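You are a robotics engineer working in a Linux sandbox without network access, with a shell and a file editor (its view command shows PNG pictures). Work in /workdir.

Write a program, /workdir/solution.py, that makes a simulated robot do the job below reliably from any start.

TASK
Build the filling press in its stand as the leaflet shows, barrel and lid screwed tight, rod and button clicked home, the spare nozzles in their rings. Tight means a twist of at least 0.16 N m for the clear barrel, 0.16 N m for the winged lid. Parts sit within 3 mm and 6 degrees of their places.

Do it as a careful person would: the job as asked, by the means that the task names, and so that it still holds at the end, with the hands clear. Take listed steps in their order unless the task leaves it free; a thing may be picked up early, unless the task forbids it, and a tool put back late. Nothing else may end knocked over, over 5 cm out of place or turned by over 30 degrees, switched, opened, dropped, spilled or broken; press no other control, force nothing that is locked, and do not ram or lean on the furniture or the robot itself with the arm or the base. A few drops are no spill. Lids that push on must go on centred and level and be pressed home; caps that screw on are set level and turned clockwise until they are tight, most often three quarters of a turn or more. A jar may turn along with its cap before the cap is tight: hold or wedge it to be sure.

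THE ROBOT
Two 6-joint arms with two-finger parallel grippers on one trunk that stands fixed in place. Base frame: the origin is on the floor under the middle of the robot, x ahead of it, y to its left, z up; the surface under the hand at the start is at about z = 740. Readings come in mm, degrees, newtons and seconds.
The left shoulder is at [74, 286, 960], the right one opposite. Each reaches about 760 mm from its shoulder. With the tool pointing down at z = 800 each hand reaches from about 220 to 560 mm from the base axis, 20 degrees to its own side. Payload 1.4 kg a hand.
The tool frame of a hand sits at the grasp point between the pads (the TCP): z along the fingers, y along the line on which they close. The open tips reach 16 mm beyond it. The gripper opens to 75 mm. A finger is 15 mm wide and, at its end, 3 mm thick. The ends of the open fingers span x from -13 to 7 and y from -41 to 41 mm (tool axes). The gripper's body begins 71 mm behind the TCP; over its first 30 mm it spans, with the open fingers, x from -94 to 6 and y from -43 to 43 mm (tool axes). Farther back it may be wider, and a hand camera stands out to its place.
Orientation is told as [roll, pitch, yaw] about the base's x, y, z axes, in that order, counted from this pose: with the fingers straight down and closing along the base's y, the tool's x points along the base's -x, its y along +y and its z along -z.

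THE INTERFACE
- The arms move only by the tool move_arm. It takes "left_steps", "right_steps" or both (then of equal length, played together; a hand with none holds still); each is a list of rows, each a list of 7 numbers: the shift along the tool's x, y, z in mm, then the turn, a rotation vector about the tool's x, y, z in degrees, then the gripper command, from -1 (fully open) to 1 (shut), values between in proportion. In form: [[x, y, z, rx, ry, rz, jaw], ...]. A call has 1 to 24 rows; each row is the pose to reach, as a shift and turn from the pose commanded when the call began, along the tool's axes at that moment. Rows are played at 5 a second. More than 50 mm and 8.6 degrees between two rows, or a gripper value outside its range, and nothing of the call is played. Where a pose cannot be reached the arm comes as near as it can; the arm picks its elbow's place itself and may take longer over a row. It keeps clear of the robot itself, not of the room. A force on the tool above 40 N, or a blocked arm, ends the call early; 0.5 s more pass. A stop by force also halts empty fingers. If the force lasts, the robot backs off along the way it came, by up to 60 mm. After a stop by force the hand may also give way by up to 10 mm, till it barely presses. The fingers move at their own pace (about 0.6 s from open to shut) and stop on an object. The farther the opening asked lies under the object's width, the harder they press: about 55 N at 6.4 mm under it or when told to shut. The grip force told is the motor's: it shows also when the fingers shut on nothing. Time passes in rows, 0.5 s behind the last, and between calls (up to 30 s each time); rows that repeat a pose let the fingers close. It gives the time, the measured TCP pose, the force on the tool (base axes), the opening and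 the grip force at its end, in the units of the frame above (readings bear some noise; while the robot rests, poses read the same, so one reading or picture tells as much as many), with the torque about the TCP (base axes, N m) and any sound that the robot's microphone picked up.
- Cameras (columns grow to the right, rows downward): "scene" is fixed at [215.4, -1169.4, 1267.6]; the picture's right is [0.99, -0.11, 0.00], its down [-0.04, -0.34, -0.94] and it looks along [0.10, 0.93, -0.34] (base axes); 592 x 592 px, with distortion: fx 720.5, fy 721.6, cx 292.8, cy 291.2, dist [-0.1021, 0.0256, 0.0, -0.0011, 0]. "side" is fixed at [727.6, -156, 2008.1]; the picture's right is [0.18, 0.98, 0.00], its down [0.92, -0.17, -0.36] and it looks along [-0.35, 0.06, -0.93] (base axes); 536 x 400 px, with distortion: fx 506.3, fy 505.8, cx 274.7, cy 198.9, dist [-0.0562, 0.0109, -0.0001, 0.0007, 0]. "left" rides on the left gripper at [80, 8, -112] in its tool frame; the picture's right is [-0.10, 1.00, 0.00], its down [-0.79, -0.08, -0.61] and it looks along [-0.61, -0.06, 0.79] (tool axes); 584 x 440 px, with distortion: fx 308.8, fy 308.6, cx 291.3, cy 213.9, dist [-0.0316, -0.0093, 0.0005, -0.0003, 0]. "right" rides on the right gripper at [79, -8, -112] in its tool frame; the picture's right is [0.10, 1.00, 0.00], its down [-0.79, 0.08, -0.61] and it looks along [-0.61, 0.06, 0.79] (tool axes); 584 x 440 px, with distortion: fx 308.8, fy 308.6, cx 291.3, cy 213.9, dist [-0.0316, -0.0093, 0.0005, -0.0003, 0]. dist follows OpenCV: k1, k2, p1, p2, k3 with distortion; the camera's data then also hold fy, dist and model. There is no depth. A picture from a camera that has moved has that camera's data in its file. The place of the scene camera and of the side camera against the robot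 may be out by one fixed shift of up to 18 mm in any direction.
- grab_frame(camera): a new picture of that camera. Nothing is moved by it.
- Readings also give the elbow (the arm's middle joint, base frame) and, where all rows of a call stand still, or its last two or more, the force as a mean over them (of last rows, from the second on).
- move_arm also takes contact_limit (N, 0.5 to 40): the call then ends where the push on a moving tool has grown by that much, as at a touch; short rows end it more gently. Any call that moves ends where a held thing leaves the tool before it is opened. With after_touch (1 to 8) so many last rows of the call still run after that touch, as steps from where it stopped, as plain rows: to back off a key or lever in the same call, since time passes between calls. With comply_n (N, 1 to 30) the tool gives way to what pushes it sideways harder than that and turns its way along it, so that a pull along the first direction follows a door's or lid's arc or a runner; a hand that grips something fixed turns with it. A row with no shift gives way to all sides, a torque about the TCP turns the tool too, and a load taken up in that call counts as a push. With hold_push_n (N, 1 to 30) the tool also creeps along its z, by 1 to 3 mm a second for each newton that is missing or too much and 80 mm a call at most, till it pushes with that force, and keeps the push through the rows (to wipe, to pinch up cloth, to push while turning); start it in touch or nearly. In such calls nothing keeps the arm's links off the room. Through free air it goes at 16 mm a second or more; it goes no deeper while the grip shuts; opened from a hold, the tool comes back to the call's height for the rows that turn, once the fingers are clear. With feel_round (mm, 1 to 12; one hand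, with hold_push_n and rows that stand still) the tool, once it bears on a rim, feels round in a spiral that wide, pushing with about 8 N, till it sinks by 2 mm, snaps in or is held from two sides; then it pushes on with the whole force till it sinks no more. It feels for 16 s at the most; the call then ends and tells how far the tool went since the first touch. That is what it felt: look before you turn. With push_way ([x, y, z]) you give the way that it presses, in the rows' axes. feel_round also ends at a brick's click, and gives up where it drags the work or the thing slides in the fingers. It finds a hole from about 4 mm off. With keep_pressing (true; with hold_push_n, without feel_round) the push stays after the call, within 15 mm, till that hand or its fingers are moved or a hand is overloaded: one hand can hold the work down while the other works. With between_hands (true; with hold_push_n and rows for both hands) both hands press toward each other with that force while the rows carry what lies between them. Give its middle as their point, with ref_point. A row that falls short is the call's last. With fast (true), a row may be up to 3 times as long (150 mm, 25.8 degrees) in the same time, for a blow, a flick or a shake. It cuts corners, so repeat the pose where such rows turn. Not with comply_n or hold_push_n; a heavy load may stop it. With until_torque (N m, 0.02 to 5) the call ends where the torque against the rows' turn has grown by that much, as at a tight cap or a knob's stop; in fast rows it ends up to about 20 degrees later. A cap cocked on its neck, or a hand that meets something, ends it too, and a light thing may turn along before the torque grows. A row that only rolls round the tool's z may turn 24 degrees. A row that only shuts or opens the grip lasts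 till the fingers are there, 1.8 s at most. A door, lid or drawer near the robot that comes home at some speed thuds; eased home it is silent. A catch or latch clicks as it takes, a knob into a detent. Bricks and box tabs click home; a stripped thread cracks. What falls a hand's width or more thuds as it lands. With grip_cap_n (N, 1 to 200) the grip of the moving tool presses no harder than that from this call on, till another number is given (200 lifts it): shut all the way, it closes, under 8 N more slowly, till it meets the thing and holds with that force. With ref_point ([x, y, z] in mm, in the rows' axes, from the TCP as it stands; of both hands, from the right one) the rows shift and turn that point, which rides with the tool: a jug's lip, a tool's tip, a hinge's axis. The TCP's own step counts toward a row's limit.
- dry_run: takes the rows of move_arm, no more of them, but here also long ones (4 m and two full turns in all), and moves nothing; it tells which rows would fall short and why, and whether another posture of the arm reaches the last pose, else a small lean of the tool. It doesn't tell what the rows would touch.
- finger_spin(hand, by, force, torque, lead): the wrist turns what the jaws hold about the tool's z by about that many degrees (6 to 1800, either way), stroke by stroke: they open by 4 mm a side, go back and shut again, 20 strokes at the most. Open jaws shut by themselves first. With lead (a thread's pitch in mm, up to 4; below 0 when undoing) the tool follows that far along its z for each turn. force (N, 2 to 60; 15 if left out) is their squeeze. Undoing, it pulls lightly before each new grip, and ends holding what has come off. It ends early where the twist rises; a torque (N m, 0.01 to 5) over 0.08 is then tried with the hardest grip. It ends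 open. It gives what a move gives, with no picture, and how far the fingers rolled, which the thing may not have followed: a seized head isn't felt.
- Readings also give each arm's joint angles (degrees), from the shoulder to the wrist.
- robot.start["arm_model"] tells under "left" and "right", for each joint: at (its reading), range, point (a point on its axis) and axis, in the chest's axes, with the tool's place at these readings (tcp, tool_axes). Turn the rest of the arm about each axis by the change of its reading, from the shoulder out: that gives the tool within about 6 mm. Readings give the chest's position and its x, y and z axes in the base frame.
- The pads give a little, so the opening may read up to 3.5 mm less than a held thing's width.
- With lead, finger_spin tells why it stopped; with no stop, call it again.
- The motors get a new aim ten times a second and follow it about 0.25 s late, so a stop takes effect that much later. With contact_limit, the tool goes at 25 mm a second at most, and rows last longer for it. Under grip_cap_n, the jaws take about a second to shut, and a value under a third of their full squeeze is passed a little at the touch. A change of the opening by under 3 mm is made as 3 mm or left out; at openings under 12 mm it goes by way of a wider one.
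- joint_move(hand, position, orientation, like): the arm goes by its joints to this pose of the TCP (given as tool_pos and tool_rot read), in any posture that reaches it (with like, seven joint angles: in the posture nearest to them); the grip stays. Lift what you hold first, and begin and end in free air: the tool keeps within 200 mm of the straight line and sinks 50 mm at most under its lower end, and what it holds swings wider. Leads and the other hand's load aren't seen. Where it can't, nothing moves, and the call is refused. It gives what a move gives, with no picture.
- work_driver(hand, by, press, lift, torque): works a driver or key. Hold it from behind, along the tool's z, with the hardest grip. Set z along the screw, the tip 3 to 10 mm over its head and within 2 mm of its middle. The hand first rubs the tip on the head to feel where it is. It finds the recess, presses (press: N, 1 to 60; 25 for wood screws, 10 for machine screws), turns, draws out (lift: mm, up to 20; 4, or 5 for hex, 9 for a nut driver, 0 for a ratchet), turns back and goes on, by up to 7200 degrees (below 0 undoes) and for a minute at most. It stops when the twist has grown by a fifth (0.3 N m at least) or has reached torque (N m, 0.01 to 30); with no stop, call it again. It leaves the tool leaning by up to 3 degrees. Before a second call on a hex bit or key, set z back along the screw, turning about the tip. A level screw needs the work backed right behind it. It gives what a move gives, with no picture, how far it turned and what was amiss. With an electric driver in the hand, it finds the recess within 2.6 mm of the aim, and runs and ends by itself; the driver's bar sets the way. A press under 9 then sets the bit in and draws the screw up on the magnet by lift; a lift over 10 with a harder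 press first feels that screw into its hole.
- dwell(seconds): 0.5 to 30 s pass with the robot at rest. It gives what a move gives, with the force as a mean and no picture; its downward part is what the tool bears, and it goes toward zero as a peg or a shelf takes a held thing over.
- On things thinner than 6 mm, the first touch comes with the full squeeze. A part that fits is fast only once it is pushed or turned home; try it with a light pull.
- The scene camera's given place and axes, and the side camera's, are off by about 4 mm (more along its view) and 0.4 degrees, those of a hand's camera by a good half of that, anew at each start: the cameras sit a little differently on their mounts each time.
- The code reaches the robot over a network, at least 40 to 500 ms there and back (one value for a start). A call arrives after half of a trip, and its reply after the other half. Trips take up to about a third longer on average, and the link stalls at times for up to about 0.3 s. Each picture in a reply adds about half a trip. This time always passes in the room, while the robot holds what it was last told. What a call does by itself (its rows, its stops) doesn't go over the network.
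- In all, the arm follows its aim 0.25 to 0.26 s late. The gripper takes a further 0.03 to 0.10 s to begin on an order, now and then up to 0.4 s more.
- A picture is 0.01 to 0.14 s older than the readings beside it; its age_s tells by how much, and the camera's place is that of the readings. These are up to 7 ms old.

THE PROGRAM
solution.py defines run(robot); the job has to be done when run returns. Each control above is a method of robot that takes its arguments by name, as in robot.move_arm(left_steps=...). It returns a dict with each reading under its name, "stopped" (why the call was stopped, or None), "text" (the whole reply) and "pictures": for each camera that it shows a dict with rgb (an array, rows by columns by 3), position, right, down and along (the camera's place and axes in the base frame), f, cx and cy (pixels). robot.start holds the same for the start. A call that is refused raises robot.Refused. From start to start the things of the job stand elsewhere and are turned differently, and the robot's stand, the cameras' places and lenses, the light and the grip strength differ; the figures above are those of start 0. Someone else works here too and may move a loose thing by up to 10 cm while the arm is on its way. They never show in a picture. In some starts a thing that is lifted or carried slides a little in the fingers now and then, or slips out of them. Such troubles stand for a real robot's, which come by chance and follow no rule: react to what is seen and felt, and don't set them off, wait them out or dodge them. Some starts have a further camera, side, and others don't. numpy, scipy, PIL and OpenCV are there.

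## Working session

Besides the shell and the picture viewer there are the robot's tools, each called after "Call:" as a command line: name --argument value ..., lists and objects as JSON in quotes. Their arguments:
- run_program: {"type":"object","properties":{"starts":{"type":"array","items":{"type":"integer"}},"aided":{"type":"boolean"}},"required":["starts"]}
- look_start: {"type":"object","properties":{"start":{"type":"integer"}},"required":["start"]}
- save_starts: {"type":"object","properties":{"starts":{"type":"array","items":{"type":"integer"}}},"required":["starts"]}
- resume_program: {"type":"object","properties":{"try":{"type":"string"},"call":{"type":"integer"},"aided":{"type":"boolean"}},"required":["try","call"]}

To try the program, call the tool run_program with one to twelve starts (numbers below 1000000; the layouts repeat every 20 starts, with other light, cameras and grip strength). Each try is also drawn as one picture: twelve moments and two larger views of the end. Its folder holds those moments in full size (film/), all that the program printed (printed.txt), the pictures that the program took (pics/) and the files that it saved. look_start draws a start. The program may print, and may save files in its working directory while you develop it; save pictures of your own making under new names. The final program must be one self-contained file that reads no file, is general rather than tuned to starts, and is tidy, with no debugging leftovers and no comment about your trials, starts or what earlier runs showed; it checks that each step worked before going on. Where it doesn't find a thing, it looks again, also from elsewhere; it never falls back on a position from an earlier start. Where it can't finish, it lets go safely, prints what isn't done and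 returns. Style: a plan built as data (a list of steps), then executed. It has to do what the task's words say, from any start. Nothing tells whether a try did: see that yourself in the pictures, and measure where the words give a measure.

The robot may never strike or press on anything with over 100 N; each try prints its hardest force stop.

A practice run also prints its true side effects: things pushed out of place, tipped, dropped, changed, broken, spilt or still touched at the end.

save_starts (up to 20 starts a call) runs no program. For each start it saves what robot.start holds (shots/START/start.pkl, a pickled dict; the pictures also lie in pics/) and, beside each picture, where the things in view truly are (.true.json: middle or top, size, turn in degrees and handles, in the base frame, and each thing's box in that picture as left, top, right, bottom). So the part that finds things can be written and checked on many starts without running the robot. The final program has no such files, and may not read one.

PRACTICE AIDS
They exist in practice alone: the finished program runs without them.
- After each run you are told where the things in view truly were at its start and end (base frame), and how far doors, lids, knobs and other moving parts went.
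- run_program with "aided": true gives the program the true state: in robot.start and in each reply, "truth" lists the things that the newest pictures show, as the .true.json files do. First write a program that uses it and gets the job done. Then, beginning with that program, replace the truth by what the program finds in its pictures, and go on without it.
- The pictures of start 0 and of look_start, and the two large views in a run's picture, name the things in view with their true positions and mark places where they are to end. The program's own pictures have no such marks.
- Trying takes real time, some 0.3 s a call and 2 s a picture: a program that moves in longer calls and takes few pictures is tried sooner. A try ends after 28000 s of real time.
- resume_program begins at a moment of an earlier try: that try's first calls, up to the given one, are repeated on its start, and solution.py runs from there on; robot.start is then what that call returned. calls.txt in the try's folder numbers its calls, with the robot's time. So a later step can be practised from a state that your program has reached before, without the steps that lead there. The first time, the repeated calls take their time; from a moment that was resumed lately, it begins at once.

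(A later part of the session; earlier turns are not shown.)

```bash
cd /workdir && cat src/g_space.py src/h_find.py
```

```text
# ---------------------------------------------------------------- keeping clear, and choosing grasps

GRIP_POINT = np.array([1.0, 0, 10])  # where a held part's axis passes between the pads
FINGER_BALLS = np.array([(x, r, z, r) for z, r, xs in ((13.5, 1.8, (-3.5, 1, 5.5)), (5, 2.6, (-8, -2, 4.5)), (-8, 4, (-17, -7, 3)),
                                                       (-22, 6.5, (-26, -12, 1)), (-38, 10, (-35, -18, -2)), (-55, 13, (-45, -24, -4)))
                         for x in xs])
BODY_BALLS = np.array([(x, y, -84, 23) for x in (-76, -44, -12) for y in (-28, 0, 28)] +
                      [(-44, 0, -120, 45), (-44, 0, -166, 48), (20, 0, -115, 18), (50, 0, -115, 18), (80, 0, -112, 28)])
BENCH = box((-300, 178), (-600, 600), (0, 895))
OTHER_ARM = {side: box((0, 420), (-s * 330, -s * 700), (960, 1400)) for side, s in SIDES.items()}
TILTS = (-75, -60, -45, -30, -15, 0, 8, 15, 22, 30, 37, 45, 52, 60, 70, 90)
REGRASP_EFFORT = 2.0
JOINT_RESERVE, JOINT_SPARE = np.array([8, 8, 2, 1.5, 9, 3]), np.array([2, 2, 8, 2, 3, 2])


def stack(poses):
    return Pose([p.pos for p in poses], [p.rot for p in poses])


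def column(points):
    """The room that the points take up, down to below the table."""
    return Hull(np.r_[points, points * [1, 1, 0]])


def hand_balls(opening, load=None):
    """Rows of centre and radius, in the tool's frame, that cover the hand and what it holds."""
    balls = [BODY_BALLS, *[(FINGER_BALLS + [0, opening / 2, 0, 0]) * [1, s, 1, 1] for s in (-1, 1)]]
    if load:
        corners, middle = load.thing.shape.corners, load.thing.shape.centre[2]
        points = np.concatenate([corners + (middle - corners[:, 2:]) * Z * k for k in (0, 0.35, 0.7)])
        balls.append(np.c_[load.pose(points), np.zeros(len(points))])
    return np.concatenate(balls)


def clearance(tools, balls, obstacles, fingertips_low=False):
    """For each of a stack of tool poses, the least distance from the obstacles and the table."""
    points = tools.pos[:, None] + balls[:, :3] @ tools.rot.transpose(0, 2, 1)
    gaps = points[..., 2] - TABLE + np.where(fingertips_low & (balls[:, 2] > -10), 30, 0)
    low, high = points.min((0, 1)) - 70, points.max((0, 1)) + 70
    for hull in obstacles:
        if (hull.corners.max(0) > low).all() and (hull.corners.min(0) < high).all():
            gaps = np.minimum(gaps, hull.distance(points))
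    return (gaps - balls[:, 3]).min(1)


def reach_effort(arm, tools, spare):
    """How awkward each of a stack of tool poses is for the joints; infinite out of reach."""
    q = inverse(arm.side, tools) - arm.calibration.joint_error(arm.side, np.array([0, 35, 70, 50, 90, 0.0]))
    margins = joint_margins(q)
    effort = 3 * np.exp(-np.maximum(margins, 0) / 6).sum(-1) + ((q[..., 4] - 90) / 50) ** 2 + (q[..., 5] / 120) ** 2
    return np.where((margins > JOINT_RESERVE + spare * JOINT_SPARE).all(-1), effort, np.inf)


def pose_effort(arm, tools, rise, balls, obstacles, spare):
    """The same with the way up from each pose, and with how near the hand comes to the obstacles."""
    effort = np.maximum(reach_effort(arm, tools, spare), reach_effort(arm, tools.shifted(Z * rise), spare))
    within = np.isfinite(effort)
    if within.any():
        gap = clearance(Pose(tools.pos[within], tools.rot[within]), balls, obstacles, fingertips_low=True)
        effort[within] += np.where(gap > 2.0 * spare, 5 * np.exp(-np.maximum(gap, 0) / 5), np.inf)
    return effort


def route(arm, goal, obstacles):
    """Joint angles to pass through on a clear way to the goal, over the things and if need be nearer to the shoulder."""
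    balls = hand_balls(arm.width, arm.load)

    def gaps(qs):
        return clearance(stack([arm.calibration.tool(arm.side, q) for q in qs]), balls, obstacles)

    def retreats(q):
        tool = arm.calibration.tool(arm.side, q)
        inward = unit((arm_base(arm.side) - tool.pos) * [1, 1, 0])
        options = [arm.reading_for(tool.shifted(Z * up + inward * back)) for up in (40, 80, 130, 180) for back in (0, 0.5 * up, -0.4 * up)]
        options += [q - [0, angle, 0, 0, 0, 0] for angle in (6, 12, 20, 30)]
        return [q] + [option for option in options if joint_margins(option).min() > 2]

    def clear(first, last, *least):
        way = [first, *arm.between(first, last, 15)]
        return (gaps(way) > np.linspace(*least, len(way))).all()

    for wanted in (25.0, 10.0):
        ends = []
        for q, gap in zip((arm.q, goal), gaps([arm.q, goal])):
            least = min(gap - 3, wanted)
            ends.append([via for via in retreats(q) if gaps([via])[0] > wanted and clear(q, via, least, least)])
        pairs = sorted(itertools.product(*ends), key=lambda p: length(p[0] - arm.q) + length(p[1] - p[0]) + length(goal - p[1]))
        for first, last in pairs:
            if clear(first, last, wanted - 3, wanted - 3):
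                return [first, last, goal]
    raise Trouble(f"the {arm.side} arm finds no clear way")


def grasp_pose(hold, spin, tilt):
    """The tool's pose on a part."""
    axes = tool_axes(spin, tilt)
    below = -min((axes @ (np.array([x, 0, 15.0]) - GRIP_POINT))[2] for x in (-5, 7))
    return Pose(Z * hold.fingertips, turn_x(180 * hold.from_below)) * Pose(Z * below - axes @ GRIP_POINT, axes)


@functools.cache
def grasp_poses(hold, spins):
    return stack([grasp_pose(hold, spin, tilt) for tilt in TILTS for spin in spins])


def upright(pose):
    return pose.axis[2] > 0.9


def end_for_end(shape, pose):
    return pose * Pose(Z * shape.high[2], turn_y(180))


def resting(shape, yaw, lean, point=np.zeros(3)):
    """The pose in which the shape touches the table, its middle over the point and its axis leaning toward the yaw."""
    rot = turn_z(yaw) @ turn_y(lean)
    return Pose([*(point - rot @ shape.centre)[:2], TABLE - (shape.corners @ rot[2]).min()], rot)


def settled(thing, pose):
    """The nearest pose in which the thing rests on the table."""
    lean = min(thing.leans, key=lambda lean: abs(angle_between(pose.axis, Z) - lean))
    yaw = bearing(pose.axis) if lean % 180 else pose.yaw + lean
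    return resting(thing.shape, yaw, lean, pose(thing.shape.centre))


@dataclass
class Load:
    thing: Thing
    hold: Hold
    pose: Pose  # in the tool's frame


@dataclass
class Site:
    """Where a part is taken from or brought to."""
    pose: Pose
    rise: float = 50.0    # how far the hand comes and goes straight up
    touching: tuple = ()  # things that the fingers may come close to
    play: float = 20.0    # how much wider than the part the fingers open
    lean_effort: float = 0.5
    turn_step: int = 15   # the part may come there turned by any multiple of this
    swing: int = 0        # how far the hand must be able to turn it there, either way


@dataclass
class Grasp:
    arm: Arm
    hold: Hold
    pose: Pose  # of the tool, in the part's frame
    site: Site


class Space:
    """What stands on the table, and how the hands get at it."""

    def __init__(self, things, arms):
        self.things, self.arms, self.rooms = things, arms, {}
        self.leaflets, self.known_table = [], None
        self.beyond = box((0, 1000), (-1000, 1000), (0, TABLE + 120))

    def note_table(self):
        """The table is known wherever a thing of the kit has stood. To the left of that, other people's things may stand."""
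        points = [t.pose(t.shape.corners) for t in self.things.values() if t.pose]
        self.known_table = column(np.concatenate(points + ([self.known_table.corners] if self.known_table else [])))
        self.beyond = box((0, 1000), (self.known_table.corners[:, 1].max() + 45, 1000), (0, TABLE + 110))

    def room(self, thing):
        if self.rooms.get(thing, [None])[0] is not thing.pose:
            self.rooms[thing] = thing.pose, [column(thing.pose(solid.corners)) for solid in thing.shape.solids]
        return self.rooms[thing][1]

    def obstacles(self, arm=None, without=()):
        hulls = [BENCH, self.beyond, *self.leaflets] + [h for t in self.things.values() if t.pose and t not in without for h in self.room(t)]
        return hulls + [OTHER_ARM[arm.side]] if arm else hulls

    def efforts(self, arm, thing, hold, tools, site, spare=True):
        """How awkward each of a stack of tool poses at the site is; spare leaves room for what a closer look may change."""
        balls = hand_balls(min(hold.width + site.play, OPEN))
        effort = pose_effort(arm, tools, max(site.rise, hold.rise), balls, self.obstacles(arm, (thing, *site.touching)), spare)
        lean = np.degrees(np.arccos(np.clip(-tools.rot[:, 2, 2], -1, 1)))
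        blind = bool(site.touching) & (tools.rot[:, 2, 0] > 0.2)  # leaning this way, the load hides its hole from the camera
        return effort + site.lean_effort * (lean / 30) ** 2 + hold.effort + 4 * blind

    def grasps(self, thing, site):
        """For each arm, hold and tilt: the least effort of such a grasp at the site, and that grasp."""
        efforts, grasps = [], []
        for arm, hold in itertools.product(self.arms.values(), thing.holds):
            spins = hold.spins if abs(site.pose.axis[2]) > 0.9 else (0, 180)
            poses = grasp_poses(hold, spins)
            effort = self.efforts(arm, thing, hold, site.pose * poses, site).reshape(len(TILTS), -1)
            efforts += list(effort.min(1))
            grasps += [Grasp(arm, hold, Pose(poses.pos[k], poses.rot[k]), site)
                       for k in effort.argmin(1) + np.arange(len(TILTS)) * len(spins)]
        return np.array(efforts), grasps

    def free_spots(self, thing):
        """Points where the table is known to be there and bare, with room for the thing."""
        points = grid(400, 25) + [450, 0, TABLE]
        points = points[self.known_table.distance(points - Z * 50) < -10]
        gaps = np.min([hull.distance(points - Z * 50) for hull in self.obstacles(without=[thing])], 0)
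        spots = []
        for k in np.argsort(-gaps)[:(gaps > thing.shape.high[0] + 18).sum()]:
            if all(length(points[k] - spot) > 55 for spot, _ in spots):
                spots.append((points[k], gaps[k]))
        return spots

    def waysides(self, thing):
        """Sites where the thing can be put down for a new grasp, upright or lying."""
        sites = []
        for k, (spot, gap) in enumerate(self.free_spots(thing)):
            if thing.stands_well:
                sites.append(Site(resting(thing.shape, 37 * k, 0, spot), turn_step=thing.period or 15))
            if thing.lies_well and gap > thing.shape.radius + 10:
                lean = next(lean for lean in thing.leans if lean % 180)
                sites += [Site(resting(thing.shape, 37 * k + yaw, lean, spot)) for yaw in (0, 120, 240)]
        return sites

    def next_carry(self, thing, goal):
        """The grasp and the destination of the first carry on the easiest way to the goal, if there is a way."""
        ends = [thing.pose] if thing.top_known else [thing.pose, end_for_end(thing.shape, thing.pose)]
        takes = [self.grasps(thing, Site(pose)) for pose in ends]
        take = np.array([efforts for efforts, _ in takes])
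        sites, leave = [goal], self.grasps(thing, goal)[0][None]
        onward = leave
        if (take + leave).min() > leave.min() + REGRASP_EFFORT:
            sites += self.waysides(thing)
            leave = np.array([self.grasps(thing, site)[0] for site in sites])
            for _ in range(2):
                remaining = (leave + onward.min(0)).min(1) + REGRASP_EFFORT
                onward = leave + np.r_[0, remaining[1:]][:, None]
        total = take + onward.min(0)
        if np.isinf(total.min()):
            return None
        end, kind = np.unravel_index(total.argmin(), total.shape)
        return takes[end][1][kind], sites[onward[:, kind].argmin()]

    def placing(self, arm, site):
        """The best tool pose that has the arm's load at the site, and its effort."""
        thing, pose = arm.load.thing, arm.load.pose
        if upright(site.pose):
            turns = range(0, 360, site.turn_step)
        else:
            turns = [-bearing(pose.rot[1, [1, 0]] * [1, -1]) + half for half in (0, 180)]
        tools = [site.pose * Pose(rot=turn_z(turn)) * pose.inverse for turn in turns]
        efforts = self.efforts(arm, thing, arm.load.hold, stack(tools), site, spare=False)
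        steps = site.swing // site.turn_step
        efforts = np.max([np.roll(efforts, k) for k in range(-steps, steps + 1)], 0)
        return tools[efforts.argmin()], efforts.min()

    def best_stroke(self, thing, site, turn, firm):
        """The grasp in which a seated part can best be given a clockwise turn; firm asks for its first hold."""
        spins, best = tuple(range(0, 360, 15)), (0, None)
        steps = int(np.sign(turn)) * np.arange(min(int(abs(turn) / 15) + 2, 14))
        for arm, hold in itertools.product(self.arms.values(), thing.holds):
            efforts = self.efforts(arm, thing, hold, site.pose * grasp_poses(hold, spins), site).reshape(len(TILTS), -1)
            for (tilt, effort), spin in itertools.product(zip(TILTS, efforts), hold.spins):
                ahead = effort[(spin // 15 - steps) % len(spins)]
                ahead = ahead[np.cumprod(np.isfinite(ahead)) > 0]
                merit = (1 / (6 + ahead[1:] + 100 * firm * hold.effort)).sum() * (1 if arm.parked else 1.3)
                if merit > best[0] and tilt >= 0 and not hold.from_below:
                    best = merit, Grasp(arm, hold, grasp_pose(hold, spin, tilt), site)
        return best[1]


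# ---------------------------------------------------------------- finding things on the table

class EdgeMap:
    """The edges of several views, laid on level planes over the table. A level edge shows sharply on the plane at its height."""
    CORNER, CELL, CELLS = np.array([140.0, -440.0, TABLE]), 2.0, (360, 480)
    LOWEST, LAYER, LAYERS = -18.0, 3.0, 45
    COARSE = 8

    def __init__(self, views):
        rows, columns = (np.arange(n // self.COARSE) * self.COARSE + (self.COARSE - 1) / 2 for n in self.CELLS)
        plane = self.CORNER + self.CELL * (rows[:, None, None] * X + columns[:, None] * Y)
        sums = np.zeros((self.LAYERS, *self.CELLS, 3), np.float32)
        for view in views:
            image = self.level_edges(view)
            nearness = np.clip((620 - np.linalg.norm(plane - view.camera.pos, axis=2)) / 200, 0, 1)
            for k, total in enumerate(sums):
                coarse = np.dstack([view.project(plane + Z * (self.LOWEST + k * self.LAYER)), nearness]).astype(np.float32)
                fine = cv2.resize(coarse, self.CELLS[::-1])
                total += cv2.remap(image, np.ascontiguousarray(fine[..., :2]), None, cv2.INTER_LINEAR) * fine[..., 2:]
        self.spectra = fft2((sums[..., 0] + 1j * sums[..., 1]) / (sums[..., 2] + 0.5))

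    @staticmethod
    def level_edges(view):
        """For each pixel the twofold heading that its edge would have if it were level, and whether the pixel counts."""
        lines = cv2.GaussianBlur(view.lines, (0, 0), 0.8)
        strength, angle = np.hypot(lines[..., 0], lines[..., 1]), np.arctan2(lines[..., 1], lines[..., 0]) / 2
        x, y = np.meshgrid(*((np.arange(n) - c) / f for n, c, f in zip(view.size, view.middle, view.focal)))
        normals = np.dstack([np.cos(angle), np.sin(angle), -x * np.cos(angle) - y * np.sin(angle)]) @ view.camera.rot.T
        heading = 2 * np.arctan2(normals[..., 1], normals[..., 0])
        image = np.dstack([strength * np.cos(heading), strength * np.sin(heading), np.ones_like(x)])
        return (image * view.uncovered()[..., None]).astype(np.float32)

    def scores(self, shape, pose, lifts):
        """How well the shape's upper edges fit when it is moved to each cell, and lifted by each number of layers."""
        edges = shape.visible_edges(pose, Z * 5000)
        points, ways = pose(edges[:, :3]), edges[:, 3:] @ pose.rot.T
        level = abs(ways[:, 2]) < 0.6
        points, marks = points[level], -np.exp(2j * np.arctan2(ways[level, 1], ways[level, 0])) / level.sum()
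        layers = np.round((points[:, 2] - TABLE - self.LOWEST) / self.LAYER).astype(int)
        cells = np.round(points[:, :2] / self.CELL).astype(int)
        total = np.zeros((len(lifts), *self.CELLS), np.complex64)
        for layer in np.unique(layers[layers + max(lifts) < self.LAYERS]):
            pattern = np.zeros(self.CELLS, np.complex64)
            np.add.at(pattern, tuple(cells[layers == layer].T), marks[layers == layer])
            total += self.spectra[layer + np.array(lifts)] * fft2(pattern).conj()
        return ifft2(total).real

    def candidates(self, shape, poses, count, lifts):
        """The best places for a shape that rests in one of the poses, which are given over the origin."""
        best, which = np.full(self.CELLS, -1, np.float32), np.zeros(self.CELLS, int)
        for k, pose in enumerate(poses):
            for j, scores in enumerate(self.scores(shape, pose, lifts)):
                which[scores > best] = k * len(lifts) + j
                best = np.maximum(best, scores)
        peaks = np.argwhere(best == cv2.dilate(best, np.ones((11, 11))))
        found = []
        for cell in peaks[np.argsort(-best[tuple(peaks.T)])[:count]]:
            k, j = divmod(which[tuple(cell)], len(lifts))
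            found.append(poses[k].shifted([*(self.CORNER[:2] + cell * self.CELL), lifts[j] * self.LAYER]))
        return found


def rest_poses(thing, lean):
    period = 360 if lean % 180 else thing.period
    count = max(1, round(period * thing.shape.radius / 280))
    return [resting(thing.shape, yaw, lean) for yaw in np.arange(count) * period / count]


def best_views(point, views, count=10):
    """The nearest of the views in which the hand leaves the point in sight."""
    def shown(view):
        return view.shows(view.project(point), 10) and not any(
            shape.hides(pose.inverse(point[None]), pose.inverse(view.camera.pos))[0] for shape, pose in view.blockers)
    return sorted(filter(shown, views), key=lambda view: length(view.camera.pos - point))[:count]


def has_colour(thing, pose, views, blockers=()):
    seen = []
    for view in views:
        edges = shown_edges(thing.shape, pose, view, blockers)
        if len(edges) >= 8:
            mask = np.zeros(view.rgb.shape[:2], np.uint8)
            cv2.fillConvexPoly(mask, cv2.convexHull(view.project(pose(edges[:, :3])).astype(np.int32)), 1)
            pixels = view.tone[mask > 0] + 1
            seen.append(np.median(pixels / pixels.sum(1, keepdims=True), 0))
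    return bool(seen) and length(np.median(seen, 0) - thing.colour) < 0.11


def leaning_sheets(points):
    """The room behind each leaflet that the points show."""
    high, sheets = points[points[:, 2] > TABLE + 60], []
    groups = connected_components(distance_matrix(high, high) < 70)[1] if len(high) else []
    for group in np.nonzero(np.bincount(groups) >= 20)[0]:
        x, y, z = high[groups == group].T
        rows, weight = np.c_[np.ones(len(x)), y, z], np.ones(len(x))
        for _ in range(6):
            plane = np.linalg.lstsq(rows * weight[:, None], x * weight, rcond=None)[0]
            weight = 1 / np.hypot(1, (rows @ plane - x) / 3)
        sheets.append(Hull([(plane @ [1, side, height] + depth, side, height) for depth in (-5, 250)
                            for side in (y.min() - 30, y.max() + 30) for height in (TABLE - 60, z.max() + 40)]))
    return sheets
```

```bash
cd /workdir && cat src/i_scene.py x_job.py x_resume.py
```

```text
# ---------------------------------------------------------------- looking at the table

# Poses of the left hand for looking over the table (x, y, z, heading, tilt, roll); the right hand's are their mirror images.
SURVEY = [(310, 240, 990, 0, 0, 0), (400, 240, 980, -10, 12, 0), (470, 210, 960, -10, 30, 20), (400, 290, 950, -45, 30, 0),
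          (280, 320, 980, -85, 0, 0), (280, 120, 980, -100, 10, 0), (320, 50, 970, 0, 8, 0), (420, 40, 960, -10, 20, -30),
          (470, 20, 960, -5, 40, 25), (370, 60, 1000, 25, 28, 0), (280, 140, 970, 60, 5, 0), (360, 200, 1080, -15, 45, -35)]
SURVEY_MIDDLE = 35.0


class Scene:
    """The arms, and what their cameras have shown of the things on the table."""

    def __init__(self, robot):
        self.things, self.calibration = kit(), Calibration(robot.start)
        self.arms = {side: Arm(robot, side, self.calibration) for side in SIDES}
        self.space = Space(self.things, self.arms)
        self.stand, self.overview = self.things["stand"], []
        self.seated, self.brought = {}, {}  # in the stand's frame: the parts that are in their holes, and that were let go there

    def park(self, arm):
        if not arm.parked:
            arm.play(route(arm, PARKED[arm.side], self.space.obstacles(arm)), pace=45)

    def travel(self, arm, tool):
        for other in self.arms.values():
            if other is not arm:
                self.park(other)
        arm.play(route(arm, arm.reading_for(tool), self.space.obstacles(arm)))

    def look_from(self, places):
        """A picture from each pair of side and tool pose that is in reach and clear of the things."""
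        views = []
        for side, tool in places:
            arm = self.arms[side]
            tools = stack([tool.shifted(Z * up) for up in (0, 30, 60)])
            fine = clearance(tools, hand_balls(OPEN, arm.load), self.space.obstacles(arm)) > 30
            fine &= joint_margins(arm.reading_for(tool)).min() > 1
            if fine.any():
                arm.opening = arm.opening if arm.load else OPEN
                self.travel(arm, tool.shifted(Z * 30 * fine.argmax()))
                views.append(arm.look())
        return views

    def survey(self):
        """Photographs the table, works out where the arms truly are and finds all the things."""
        for arm in self.arms.values():
            arm.aim = PARKED[arm.side]
            arm.take_aim()
        views = self.overview = self.look_from([
            (side, Pose([x, SURVEY_MIDDLE + s * y, z], tool_axes(s * heading, tilt) @ turn_z(s * roll)))
            for side, s in SIDES.items() for x, y, z, heading, tilt, roll in SURVEY])
        log("survey", len(views), survey=views)
        points = self.calibration.adjust_to_pictures(views)
        points = views[0].camera.inverse(points)
        marks, things = {}, list(self.things.values())
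        for group, lifts in ((things[:4], range(-6, 3)), (things[4:], (-1, 0, 1))):
            edge_map = EdgeMap(views)
            for thing in group:
                seen = self.find(thing, views, edge_map, lifts, 0.65)
                if seen and thing.shape is not ROD:
                    marks[thing] = self.calibration.add_landmark(thing.shape, thing.pose, seen, best_views(seen.pos, views))
            self.calibration.adjust_to_landmarks()
            self.calibration.update(views)
            for thing, mark in marks.items():
                thing.pose = mark.pose
            self.space.leaflets = leaning_sheets(views[0].camera(points))
        for thing in things:
            if not thing.pose:
                self.locate(thing, np.array([400, SURVEY_MIDDLE, TABLE]))
        self.space.note_table()

    def blockers(self, thing, pose):
        """The things that may hide parts of this one."""
        own = (thing, *self.seated) if thing is self.stand else (thing,)
        return [(t.shape, t.pose) for t in self.things.values() if t.pose and t not in own and length(t.pose.pos - pose.pos) < 260]

    def outer_shape(self, thing, without=None):
        """The stand is seen together with the parts that are in it."""
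        if thing is not self.stand:
            return thing.shape
        return Group([(STAND, Pose())] + [(t.shape, seat) for t, seat in self.seated.items() if t.pose and t is not without])

    def trial_poses(self, thing, edge_map, lifts):
        """Free places on the table where the thing seems to be."""
        count = 4 if thing.shape.radius > 80 else 25
        trials = [pose for lean in thing.leans for pose in edge_map.candidates(thing.shape, rest_poses(thing, lean), count, lifts)]
        others = [t for t in self.things.values() if t.pose and t is not thing and t not in self.seated]
        taken = self.space.leaflets + [hull for t in others for hull in self.space.room(t)]
        return [pose for pose in trials if all(hull.distance(pose(thing.shape.centre) * [1, 1, 0] + Z * TABLE) > 3 for hull in taken)]

    def perches(self, thing):
        """Poses off the table in which the thing may be: the rod in the block, and any part about its seat."""
        feet, block = [], self.things["block"].pose
        if thing.shape is ROD and block:
            feet += [block * Pose(ROD_HOLE * [end, 1, 1]) for end in (1, -1)]
        if thing in self.brought:
            feet += [self.stand.pose * self.brought[thing].shifted(Z * up) for up in (0, 6, 12)]
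        leans = [np.eye(3)] + [rotation(turn_z(a)[:, 0] * 6) for a in range(0, 360, 45)]
        return [foot * Pose(Z * 14, lean) * Pose(-Z * 14) for foot in feet for lean in leans]

    def agreement(self, thing, pose, views, lean_leeway):
        """How well the views show the thing at about this pose, and the pose that fits them best."""
        shape, near, blockers = self.outer_shape(thing), best_views(pose(thing.shape.centre), views, 8), self.blockers(thing, pose)
        if len(near) < 2 or not has_colour(thing, pose, near, blockers):
            return 0.0, pose
        fit = fit_shape(shape, pose, near, (4, 4, 3, lean_leeway, lean_leeway, 4), blockers=blockers)
        if fit.match < 0.4:
            return fit.match, fit.pose
        singles = [fit_shape(shape, fit.pose, [view], (1, 1, 1, 0.2, 0.2, 1), blockers=blockers, reach=3) for view in near]
        return sum(f.match * f.count for f in singles) / max(sum(f.count for f in singles), 1), fit.pose

    def find(self, thing, views, edge_map, lifts, least):
        """Notes where the thing rests, if the views show it well enough, and gives the pose that it seems to have in them."""
        best, seen, all_ = least, None, []
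        for on_table, poses in ((True, self.trial_poses(thing, edge_map, lifts)), (False, self.perches(thing))):
            for pose in poses:
                match, pose = self.agreement(thing, pose, views, 0.3 if on_table else 3)
                if on_table:
                    match -= 0.04 * (abs(angle_between(pose.axis, Z) - thing.leans[0]) > 5) + 0.15 * (thing.shape is ROD)
                match += 0.08 * thing.shape.clear
                all_.append(match)
                if match > best:
                    best, seen, found = match, pose, settled(thing, pose) if on_table else pose
        if seen:
            thing.pose, thing.top_known = found, thing.shape is not BARREL
        log("  find", thing.name, np.sort(all_)[::-1][:3], seen and (thing.pose(thing.shape.centre), round(angle_between(seen.axis, Z))), SPY.tr(thing.name))
        return seen

    def locate(self, thing, point):
        """Looks for a thing that is not where it was: first round that point, then over the whole table."""
        for chosen, least in ((best_views(point * [1, 1, 0] + Z * TABLE, self.overview, 6), 0.68), (self.overview, 0.62)):
            views = self.look_from([(v.side, self.calibration.tool(v.side, v.q)) for v in self.overview if v in chosen])
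            log("  locate", thing.name, len(views), survey=views)
            if self.find(thing, views, EdgeMap(views), (-1, 0, 1), least):
                self.space.note_table()
                return
        raise Trouble(f"the {thing.name} is nowhere to be seen")

    # ------------------------------------------------------------ measuring from close by

    def measure(self, thing, view, leeway=3.0, turns=(0,), without=None):
        """The pose of a thing at rest as this view shows it, or None if it isn't about where it was."""
        shape, middle = self.outer_shape(thing, without), thing.pose(thing.shape.centre)
        blockers = self.blockers(thing, thing.pose) + ([(without.shape, without.pose)] if without else [])
        poses = [thing.pose.turned_about(middle, turn_z(turn)) for turn in turns]
        fit = search_shape(shape, poses, view, (leeway, leeway, 2 if thing is self.stand else 1.2, 0.2, 0.2, 3), blockers=blockers)
        log("  measure", thing.name, round(fit.match, 2), fit.count, thing.pose.step_to(fit.pose), view=view, items=[(shape, fit.pose)])
        if fit.match < 0.55 or fit.count < 40:
            return None
        thing.pose = thing.pose.moved(thing.pose.step_to(fit.pose) * [1, 1, 0, 0, 0, 1])
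        return fit.pose

    def measure_stand(self, view, without=None):
        pose = self.measure(self.stand, view, 2.5, without=without) or self.measure(self.stand, view, 5, range(-14, 15, 2), without)
        if not pose:
            self.locate(self.stand, self.stand.pose.pos)
        for thing, seat in self.seated.items():
            thing.pose = thing.pose and self.stand.pose * seat
        if not pose:
            raise Trouble("the stand was not seen where it had been")
        return pose

    def measure_load(self, arm, view):
        """Finds the part between the fingers, where it may have slid."""
        load, tool = arm.load, arm.tool
        if not arm.holding:
            raise Trouble(f"the {load.thing.name} is not in the fingers as it should be")

        def search(turns, leeway):
            poses = [(tool * load.pose).turned_about(tool(GRIP_POINT), rotation(tool.rot[:, 1] * turn)) for turn in turns]
            return search_shape(load.thing.shape, poses, view, leeway, tool.rot)

        fit = near = search((0,), (1.5, 1, 1.5, 0.5, 2, 1))
        if fit.match < 0.7:
            wider = search(range(-30, 31, 3), (5, 1, 5, 1, 3, 1.5))
            log("   wider", round(wider.match, 2), round(near.match, 2), load.pose.step_to(tool.inverse * wider.pose))
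            fit = wider if wider.match > max(fit.match + 0.12, 0.6) else fit
        log("  in hand", round(fit.match, 2), fit.count, load.pose.step_to(tool.inverse * fit.pose), view=view, items=[(load.thing.shape, fit.pose)])
        if fit.match > 0.4:
            load.pose = tool.inverse * fit.pose


import pickle, time, traceback
np.set_printoptions(linewidth=200,suppress=True,precision=2)
NAMES={'press stand':'stand','drying block':'block','nozzle ring':'ring','clear barrel':'barrel','plunger rod':'rod','winged lid':'lid','thumb button':'button','piston':'piston','green nozzle':'green nozzle','pink nozzle':'pink nozzle','yellow nozzle':'yellow nozzle'}
def tpose(t):
    P=Pose([*t['centre'][:2],t['foot_top_z'][0]],turn_z(t['yaw']))
    if t['name']=='press stand': P=P*Pose([10,0,0])
    if t['tilt']>45:
        h={'clear barrel':100}.get(t['name'],38)
        P=Pose(t['centre'],turn_z(t['yaw'])@turn_y(t['tilt']))*Pose([0,0,-h/2])
    return P
LIMIT=1300
class Spy:
    def __init__(self,robot):
        global SPY; SPY=self
        self.robot=robot; self.start=robot.start; self.Refused=robot.Refused; self.truth={}; self.calls=0; self.see(robot.start)
    def see(self,r):
        for t in r.get('truth',[]) or []: self.truth[NAMES.get(t['name'],t['name'])]=t
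    def __getattr__(self,n):
        f=getattr(self.robot,n)
        def g(**k):
            if self.calls>LIMIT: raise SystemError('too many calls')
            r=f(**k); self.calls+=1
            if n=='grab_frame': self.see(r)
            else:
                for l in r.get('text','').split('\n'):
                    if l and not l.startswith(('stops so far','left_','right_','time_s','chest','left joints','right joints')): log('   >>',l[:200])
            return r
        return g
    def tr(self,n):
        t=self.truth.get(n); return t and (t['centre'],t['foot_top_z'],t['yaw'],t['tilt'])
TR=[]
LOG=open('log.txt','w')
def packv(view): return (view.side,view.q,(view.camera.pos,view.camera.rot),[(p.pos,p.rot) for s,p in view.blockers[:3]],dict(f=view.focal[0],fy=view.focal[1],cx=view.middle[0],cy=view.middle[1],dist=view.lens),cv2.imencode('.png',view.rgb)[1])
def log(*a,view=None,items=(),survey=None):
    print(SPY.calls,*a,file=LOG,flush=True)
    snapshot()
    if a[0]=='TROUBLE':
        TR.append(str(a[1])[:30])
        if TR.count(TR[-1])>=(2 if 'nowhere' in str(a[1]) else 4): raise SystemError('same trouble again')
    if survey is not None: pickle.dump(([packv(v) for v in survey],SPY.start if a[0]=='survey' else None,dict(SPY.truth)),open(f's{SPY.calls}.pkl','wb'))
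    if view is not None:
        pickle.dump((a[:2],view.side,view.q,(view.camera.pos,view.camera.rot),[(p.pos,p.rot) for s,p in view.blockers[:3]],dict(f=view.focal[0],fy=view.focal[1],cx=view.middle[0],cy=view.middle[1],dist=view.lens),
            cv2.imencode('.png',view.rgb)[1],[([k for k,v in globals().items() if v is s][0],p.pos,p.rot) for g,gp in items for s,p in ([(m,gp*mp) for m,mp in g.members] if isinstance(g,Group) else [(g,gp)])],dict(SPY.truth)),open(f'v{SPY.calls}_{a[0].split()[-1]}_{a[1] if isinstance(a[1],str) else ""}.pkl'.replace(' ','-'),'wb'))
def report(arm, seat, tag=''):
    part = arm.loaded_tool() * arm.load.pose
    d = seat.inverse * part
    w = arm.exerted(part.pos,-Z*3)
    log(f'   {tag} at', d.pos.round(1), 'lean', rotation_vector(turn_onto(Z, d.axis))[:2].round(1), 'yaw %.1f' % wrap(d.yaw, arm.load.thing.period or 15), 'F', w[:3].round(1))
JOB=None
_init=Job.__init__
def _i(self,robot):
    global JOB; _init(self,robot); JOB=self
Job.__init__=_i
def pp(p): return p and (p.pos,p.rot)
def snapshot():
    j=JOB
    if j is None or j.space.known_table is None: return
    pickle.dump(dict(values=j.calibration.values,mounts={s:pp(m) for s,m in j.calibration.mounts.items()},poses={n:pp(t.pose) for n,t in j.things.items()},seated={t.name:pp(p) for t,p in j.seated.items()},brought={t.name:pp(p) for t,p in j.brought.items()},to_do=list(j.to_do),top=j.things['barrel'].top_known,
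        arms={s:(a.aim,a.opening,a.load and (a.load.thing.name,a.load.thing.holds.index(a.load.hold),pp(a.load.pose))) for s,a in j.arms.items()},leaflets=[h.corners for h in j.space.leaflets],table=j.space.known_table.corners[j.space.known_table.hull.vertices],truth=SPY.truth),open(f'st{SPY.calls}.pkl','wb'))
_run=run
def run(robot):
    t0=time.time()
    try: _run(Spy(robot))
    except Exception as e: log(traceback.format_exc()); print('CRASH',repr(e))
    print('calls',SPY.calls,'real',round(time.time()-t0),'cpu',round(time.process_time()))
import glob,os
def restore(robot,run,call,rebuild=False):
    """Job as it was in runs/<run> after that call"""
    d='/workdir/runs/'+run; V,start,T=pickle.load(open(sorted(glob.glob(d+'/s[0-9]*.pkl'),key=lambda f:int(os.path.basename(f)[1:-4]))[0] if not os.path.exists(d+'/origin') else open(d+'/origin').read(),'rb'))
    open('origin','w').write(open(d+'/origin').read() if os.path.exists(d+'/origin') else sorted(glob.glob(d+'/s[0-9]*.pkl'),key=lambda f:int(os.path.basename(f)[1:-4]))[0])
    V=[View(dict(pic,rgb=cv2.imdecode(png,1)),side,q,Pose(*cam),[(s,Pose(*p)) for s,p in zip([PALM,FINGERS[-1],FINGERS[1]],bl)]) for side,q,cam,bl,pic,png in V]
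    spy=Spy(robot); now=spy.start; spy.start=start; j=Job(spy); spy.calls=call; spy.truth.update(T)
    for a in j.arms.values():
        if f'{a.side}_tool_pos' in now: a.note(now)
    P=lambda p:p and Pose(*p)
    if rebuild:
        lf,ta=j.look_from,Arm.take_aim; j.look_from=lambda places:V; Arm.take_aim=lambda s:None; j.survey(); del j.look_from; Arm.take_aim=ta
        for a in j.arms.values(): a.aim=a.q
        return j
    S=pickle.load(open(f'{d}/st{call}.pkl','rb')); j.calibration.values=S['values']; j.overview=V; j.calibration.update(V); spy.truth.update(S['truth'])
    for n,p in S['poses'].items(): j.things[n].pose=P(p)
    j.seated.update({j.things[n]:P(p) for n,p in S['seated'].items()})
    j.brought.update({j.things[n]:P(p) for n,p in S['brought'].items()}); j.to_do=S['to_do']; j.things['barrel'].top_known=S['top']
    for s,(aim,op,load) in S['arms'].items():
        a=j.arms[s]; a.aim,a.opening=aim,op
        if f'{s}_tool_pos' not in now: a.note(spy.dwell(seconds=0.5))
        if load: t=j.things[load[0]]; a.load=Load(t,t.holds[load[1]],P(load[2]))
    j.space.leaflets=[Hull(c) for c in S['leaflets']]; j.space.known_table=Hull(S['table']); j.space.note_table()
    return j
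def go_on(j,n=99):
    try:
        j.to_do=j.to_do[:n]; j.work(); j.stand_clear(); print('done',SPY.calls)
    except Exception as e: log(traceback.format_exc()); print('FAILED',repr(e),SPY.calls)
```

```bash
cd /workdir && sed -n 1,250p src/j_job.py
```

```text
# ---------------------------------------------------------------- the job

@dataclass
class Seat:
    """A part's place in the stand's frame, and heights counted from that place."""
    x: float
    z: float
    above: float         # where the part is brought to first
    rims: tuple          # where it may catch on its way down
    rests: float         # where it comes to rest, or is let go if it drops
    drops: bool = False  # whether it falls the rest of the way
    cap: bool = False    # whether it goes over what is there, not into it
    trial: bool = False  # whether it only goes on to try the thread; it first feels how high the rim is


THREAD, MM_PER_DEGREE = 6.0, 3 / 360
SEATS = {"green nozzle": Seat(RING_XS["green nozzle"], 20, above=38, rims=(), rests=1, drops=True),
         "pink nozzle": Seat(RING_XS["pink nozzle"], 20, above=38, rims=(), rests=1, drops=True),
         "ring": Seat(POCKET_X, 44, above=32, rims=(6,), rests=0),
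         "yellow nozzle": Seat(POCKET_X, 23, above=50, rims=(), rests=17, drops=True),
         "barrel": Seat(POCKET_X, 47, above=38, rims=(12,), rests=THREAD),
         "piston": Seat(POCKET_X, 61, above=106, rims=(86,), rests=77, drops=True),
         "rod": Seat(POCKET_X, 72.7, above=86, rims=(11,), rests=1.5),
         "lid": Seat(POCKET_X, 136, above=56, rims=(33, 23, 11), rests=THREAD, cap=True),
         "button": Seat(POCKET_X, 171, above=30, rims=(9.5,), rests=1.5, cap=True)}
LID_TRIAL = replace(SEATS["lid"], above=42, rims=(11,), trial=True)

PLAN = [("set_in", "green nozzle"),
        ("set_in", "pink nozzle"),
        ("set_in", "ring"),
        ("set_in", "yellow nozzle"),
        ("screw_tight", "barrel"),
        ("try_thread", "lid"),
        ("set_in", "piston"),
        ("click_home", "rod"),
        ("screw_tight", "lid"),
        ("click_home", "button")]
TURNING_OVER = [("turn_over", "barrel"), ("screw_tight", "barrel"), ("try_thread", "lid")]

ATTEMPTS = 6
LIGHT_PUSH, FIRM_PUSH, HARD_PUSH = 3.0, 5.0, 10.0
SEARCHES = ((3, 0.7, 0), (5, 1.2, 1.5), (3, 1.5, 4))  # lean, sideways force and radius of each round of feeling for a hole
CLICK_PUSHES = (6, 10, 14, 17, 20, 24)
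RISING_TWIST, TIGHT_TWIST = 0.3, 0.5  # as the joints show them, with 0.1 to 0.25 of friction
LAST_TURN = 70.0                      # how far before the thread's end the firm grip takes over
THREAD_TURN, THREAD_DOUBT = 735.0, 40.0  # how far a tight part is turned back till it comes free
TRIAL_TURN = 30                       # a thread that has taken lets go only after it has been turned in and out again


class Job(Scene):
    """Takes the parts and fits them."""

    def __init__(self, robot):
        super().__init__(robot)
        self.to_do = list(PLAN)

    @property
    def holder(self):
        return next((arm for arm in self.arms.values() if arm.load), None)

    # ------------------------------------------------------------ taking and putting down

    def reach_over(self, grasp):
        """Brings the open hand above the grasp and takes a picture."""
        grasp.arm.opening = min(grasp.hold.width + grasp.site.play, OPEN)
        self.travel(grasp.arm, (grasp.site.pose * grasp.pose).shifted(Z * max(grasp.site.rise, grasp.hold.rise)))
        return grasp.arm.look()

    def close_on(self, thing, pose, grasp):
        arm, tool = grasp.arm, pose * grasp.pose
        arm.settle_at(tool.shifted(Z * 20), 3)
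        arm.settle_at(tool, 1.3)
        if length(arm.tool.pos - tool.pos) > 4:
            raise Trouble(f"the fingers did not get round the {thing.name}")
        arm.grip(thing.force)
        log("  grip", tool.step_to(arm.tool), arm.width)
        held = arm.tool.inverse * pose
        off_centre = held(Z * grasp.pose(GRIP_POINT)[2])[1]
        arm.load, thing.pose = Load(thing, grasp.hold, held.shifted(-Y * off_centre)), None
        if not arm.holding:
            raise Trouble(f"the fingers missed the {thing.name}")

    def take(self, thing, goal):
        """Picks the part up and gives the site to carry it to: the goal, or a place for a new grasp."""
        for _ in range(5):
            carry = self.space.next_carry(thing, goal)
            if not carry:
                raise Trouble(f"the {thing.name} lies where no hand can take it")
            grasp, destination = carry
            log("take", thing.name, grasp.arm.side, "tilt", round(bearing([abs(grasp.pose.axis[2]), grasp.pose.rot[2, 0] * -1])), grasp.hold.fingertips, grasp.hold.from_below, thing.pose.pos,
                "to goal" if destination is goal else ("relay", destination.pose.pos, upright(destination.pose)))
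            thing.pose = grasp.site.pose
            pose = self.measure(thing, self.reach_over(grasp), turns=(-6, 0, 6))
            if not pose:
                self.locate(thing, thing.pose.pos)
            elif length(pose.pos - grasp.site.pose.pos) < 6:
                self.close_on(thing, pose, grasp)
                grasp.arm.move_to(grasp.arm.tool.shifted((pose.axis if upright(pose) else Z) * grasp.site.rise))
                self.measure_load(grasp.arm, grasp.arm.look())
                return destination
        raise Trouble(f"the {thing.name} is never where it was seen")

    def let_go(self, arm, site):
        load = arm.load
        load.thing.pose, arm.load = arm.tool * load.pose, None
        arm.open_to(load.hold.width + site.play)
        arm.move_to(arm.tool.shifted(Z * max(site.rise, load.hold.rise)))

    def put_down(self, arm, site=None):
        """Sets the load on the table, at the site if the hand can get there."""
        thing = arm.load.thing
        if not site or np.isinf(self.space.placing(arm, site)[1]):
            site = min(self.space.waysides(thing), key=lambda s: self.space.placing(arm, s)[1], default=None)
            if not site or np.isinf(self.space.placing(arm, site)[1]):
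                raise Trouble(f"there is no place to put the {thing.name} down")
        self.travel(arm, self.space.placing(arm, site)[0].shifted(Z * 30))
        self.measure_load(arm, arm.look())
        tool = self.space.placing(arm, site)[0]
        arm.move_to(tool.shifted(Z * 6))
        arm.move_to(tool.shifted(-Z * 2), pace=4)
        log("  put down", tool.step_to(arm.tool))
        self.let_go(arm, site)
        thing.pose = settled(thing, thing.pose)

    def fetch(self, thing, goal):
        """Ends with the part in a hand, in a grasp that suits the goal."""
        for _ in range(6):
            destination = goal if self.holder else self.take(thing, goal)
            if destination is goal and self.suits(self.holder, goal):
                return self.holder
            self.put_down(self.holder, destination if destination is not goal else None)
        raise Trouble(f"no grasp on the {thing.name} suits its seat")

    def suits(self, arm, goal):
        load = arm.load
        fingertips = load.pose.inverse([(-5, 0, 15), (7, 0, 15)])[:, 2].min()
        too_low = load.thing.stands_well and fingertips < load.hold.fingertips - 3
        return not too_low and np.isfinite(self.space.placing(arm, goal)[1])

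    # ------------------------------------------------------------ bringing a part into its hole

    def site(self, thing, seat, height, rise):
        touching = [self.stand] + [other for other, place in self.seated.items() if place.pos[0] == seat.x]
        return Site(self.stand.pose * Pose([seat.x, 0, seat.z + height]), rise, tuple(touching), play=12,
                    lean_effort=3 if thing.shape is BARREL else 1.5, turn_step=60 if thing.shape is RING else 15)

    def entry(self, thing, seat):
        """The site at which the hand is lowest while it brings the part."""
        return replace(self.site(thing, seat, seat.rests, seat.above - seat.rests), swing=TRIAL_TURN * seat.trial)

    def note_seated(self, thing, height):
        """Notes that the part is in its hole, so far above its seat."""
        seat, pose = SEATS[thing.name], thing.pose or self.holder.tool * self.holder.load.pose
        self.seated[thing] = self.brought[thing] = Pose([seat.x, 0, seat.z + height], turn_z(pose.yaw - self.stand.pose.yaw))
        thing.pose = thing.pose and self.stand.pose * self.seated[thing]

    def height(self, thing):
        return self.seated[thing].pos[2] - SEATS[thing.name].z

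    def insert(self, thing, seat):
        """Brings the part into its hole, where the hand still holds it, and gives the height that it gets down to."""
        for offset in [(0, 0, 0), (0, 0, 0)] + [turn_z(a)[:, 0] * 1.8 for a in (0, 180, 90, 270)]:
            site = self.entry(thing, seat)
            arm = self.fetch(thing, site)
            tool = self.space.placing(arm, site)[0].shifted(Z * site.rise)
            if length(tool.step_to(arm.tool)) > 8:
                self.travel(arm, tool)
            view = arm.look()
            self.measure_load(arm, view)
            place = self.measure_stand(view) * Pose([seat.x, 0, seat.z])
            if not self.suits(arm, self.entry(thing, seat)):
                continue
            tools = [place * Pose(rot=turn_z(a)) * arm.load.pose.inverse for a in range(0, 360, site.turn_step)]
            tool = min(tools, key=lambda t: length(t.step_to(arm.tool)[3:])).shifted(offset)
            height = self.lower(arm, seat, place, tool)
            if height is not None:
                return height
            arm.play([arm.q])
            arm.move_to(tool.shifted(Z * seat.above))
        raise Trouble(f"the {thing.name} does not go into its hole")

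    def lower(self, arm, seat, place, tool):
        """Lowers the load past each rim; tool is the pose that has it seated. Gives the height it gets to, or None if it sticks."""
        def height():
            return (place.inverse * arm.loaded_tool() * arm.load.pose).pos[2]

        def touch(pose, rim):
            if height() > rim + 7:
                arm.settle_at(pose.shifted(Z * (rim + 5)))
            report(arm, place, "over")
            arm.move_to(pose.shifted(Z * (rim - 5)), pace=3)
            report(arm, place, "touch")

        arm.settle_at(tool.shifted(Z * (seat.above - 6)), 1.5)
        if seat.trial:
            beside = tool.shifted(np.cross(tool.rot[:, 1], Z) * 10)
            touch(beside, seat.rims[0])
            tool, place = (pose.shifted(Z * (height() - seat.rims[0])) for pose in (tool, place))
            arm.move_to(beside.shifted(Z * (seat.rims[0] + 12)))
        for rim, below in zip(seat.rims, (*seat.rims[1:], seat.rests)):
            touch(tool, rim)
            for search in (*SEARCHES, None):
                if height() < rim - min(3.5, (rim - below) / 2):
                    break
                if not search:
                    return None
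                self.feel(arm, tool.shifted(Z * (rim - 2)), place(Z * (rim - 2)), seat.cap, *search)
                report(arm, place, "rocked")
            tool = tool.shifted((arm.loaded_tool().pos - tool.pos) * [1, 1, 0])
        if seat.drops:
            arm.settle_at(tool.shifted(Z * min(seat.rests + 12, height())))
            arm.move_to(tool.shifted(Z * seat.rests), pace=4)
        else:
            self.push(arm, LIGHT_PUSH)
        report(arm, place, "down")
        if seat.trial and height() > seat.rests / 2:
            self.feel(arm, arm.loaded_tool(), place(Z * height()), seat.cap, 2, 0, 0)
            self.push(arm, FIRM_PUSH)
            report(arm, place, "shaken down")
        return height() if height() < seat.rests + 4.5 else None

    def feel(self, arm, tool, point, cap, lean, drag, radius):
        """Rocks the load round under a light push, drawing it the way that hooks its lowest edge behind the rim."""
        angles = np.arange(0, 541, 30)
        aims = []
        for angle, share in zip(angles, np.minimum(1, np.minimum(angles, angles[-1] - angles) / 90)):
            way = turn_z(angle + (90 if cap else -90))[:, 0] * share
            rocked = tool.turned_about(point, rotation(turn_z(angle)[:, 0] * lean * share)).shifted(way * radius)
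            aims.append(arm.pressing_aim(rocked, point, way * drag - Z * LIGHT_PUSH * min(1, (angle + 30) / 90)))
        arm.play(aims)

    def push(self, arm, force):
        """Presses the load straight down where it is."""
        part = arm.loaded_tool() * arm.load.pose
        tool = arm.loaded_tool().turned_about(part.pos, turn_onto(part.axis, Z))
        arm.play([arm.pressing_aim(tool, part.pos, -Z * force)] * 2)

    # ------------------------------------------------------------ parts that are in their holes

    def take_seated(self, thing, turn, firm=True):
        """Grips a part that is in its hole, so that as much as can be of this clockwise turn is in reach."""
        for _ in range(3):
            site = replace(self.site(thing, SEATS[thing.name], 0, 40), pose=thing.pose)
            grasp = self.space.best_stroke(thing, site, turn, firm)
            if not grasp:
                break
            log("  stroke", grasp.arm.side, round(angle_between(grasp.pose.axis, -Z)), grasp.hold.fingertips)
            view = self.reach_over(grasp)
            if thing.shape is LID and self.measure(thing, view, 2.5, range(-45, 46, 5)):
                self.note_seated(thing, self.height(thing) + wrap(thing.pose.yaw - site.pose.yaw) * MM_PER_DEGREE)
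```

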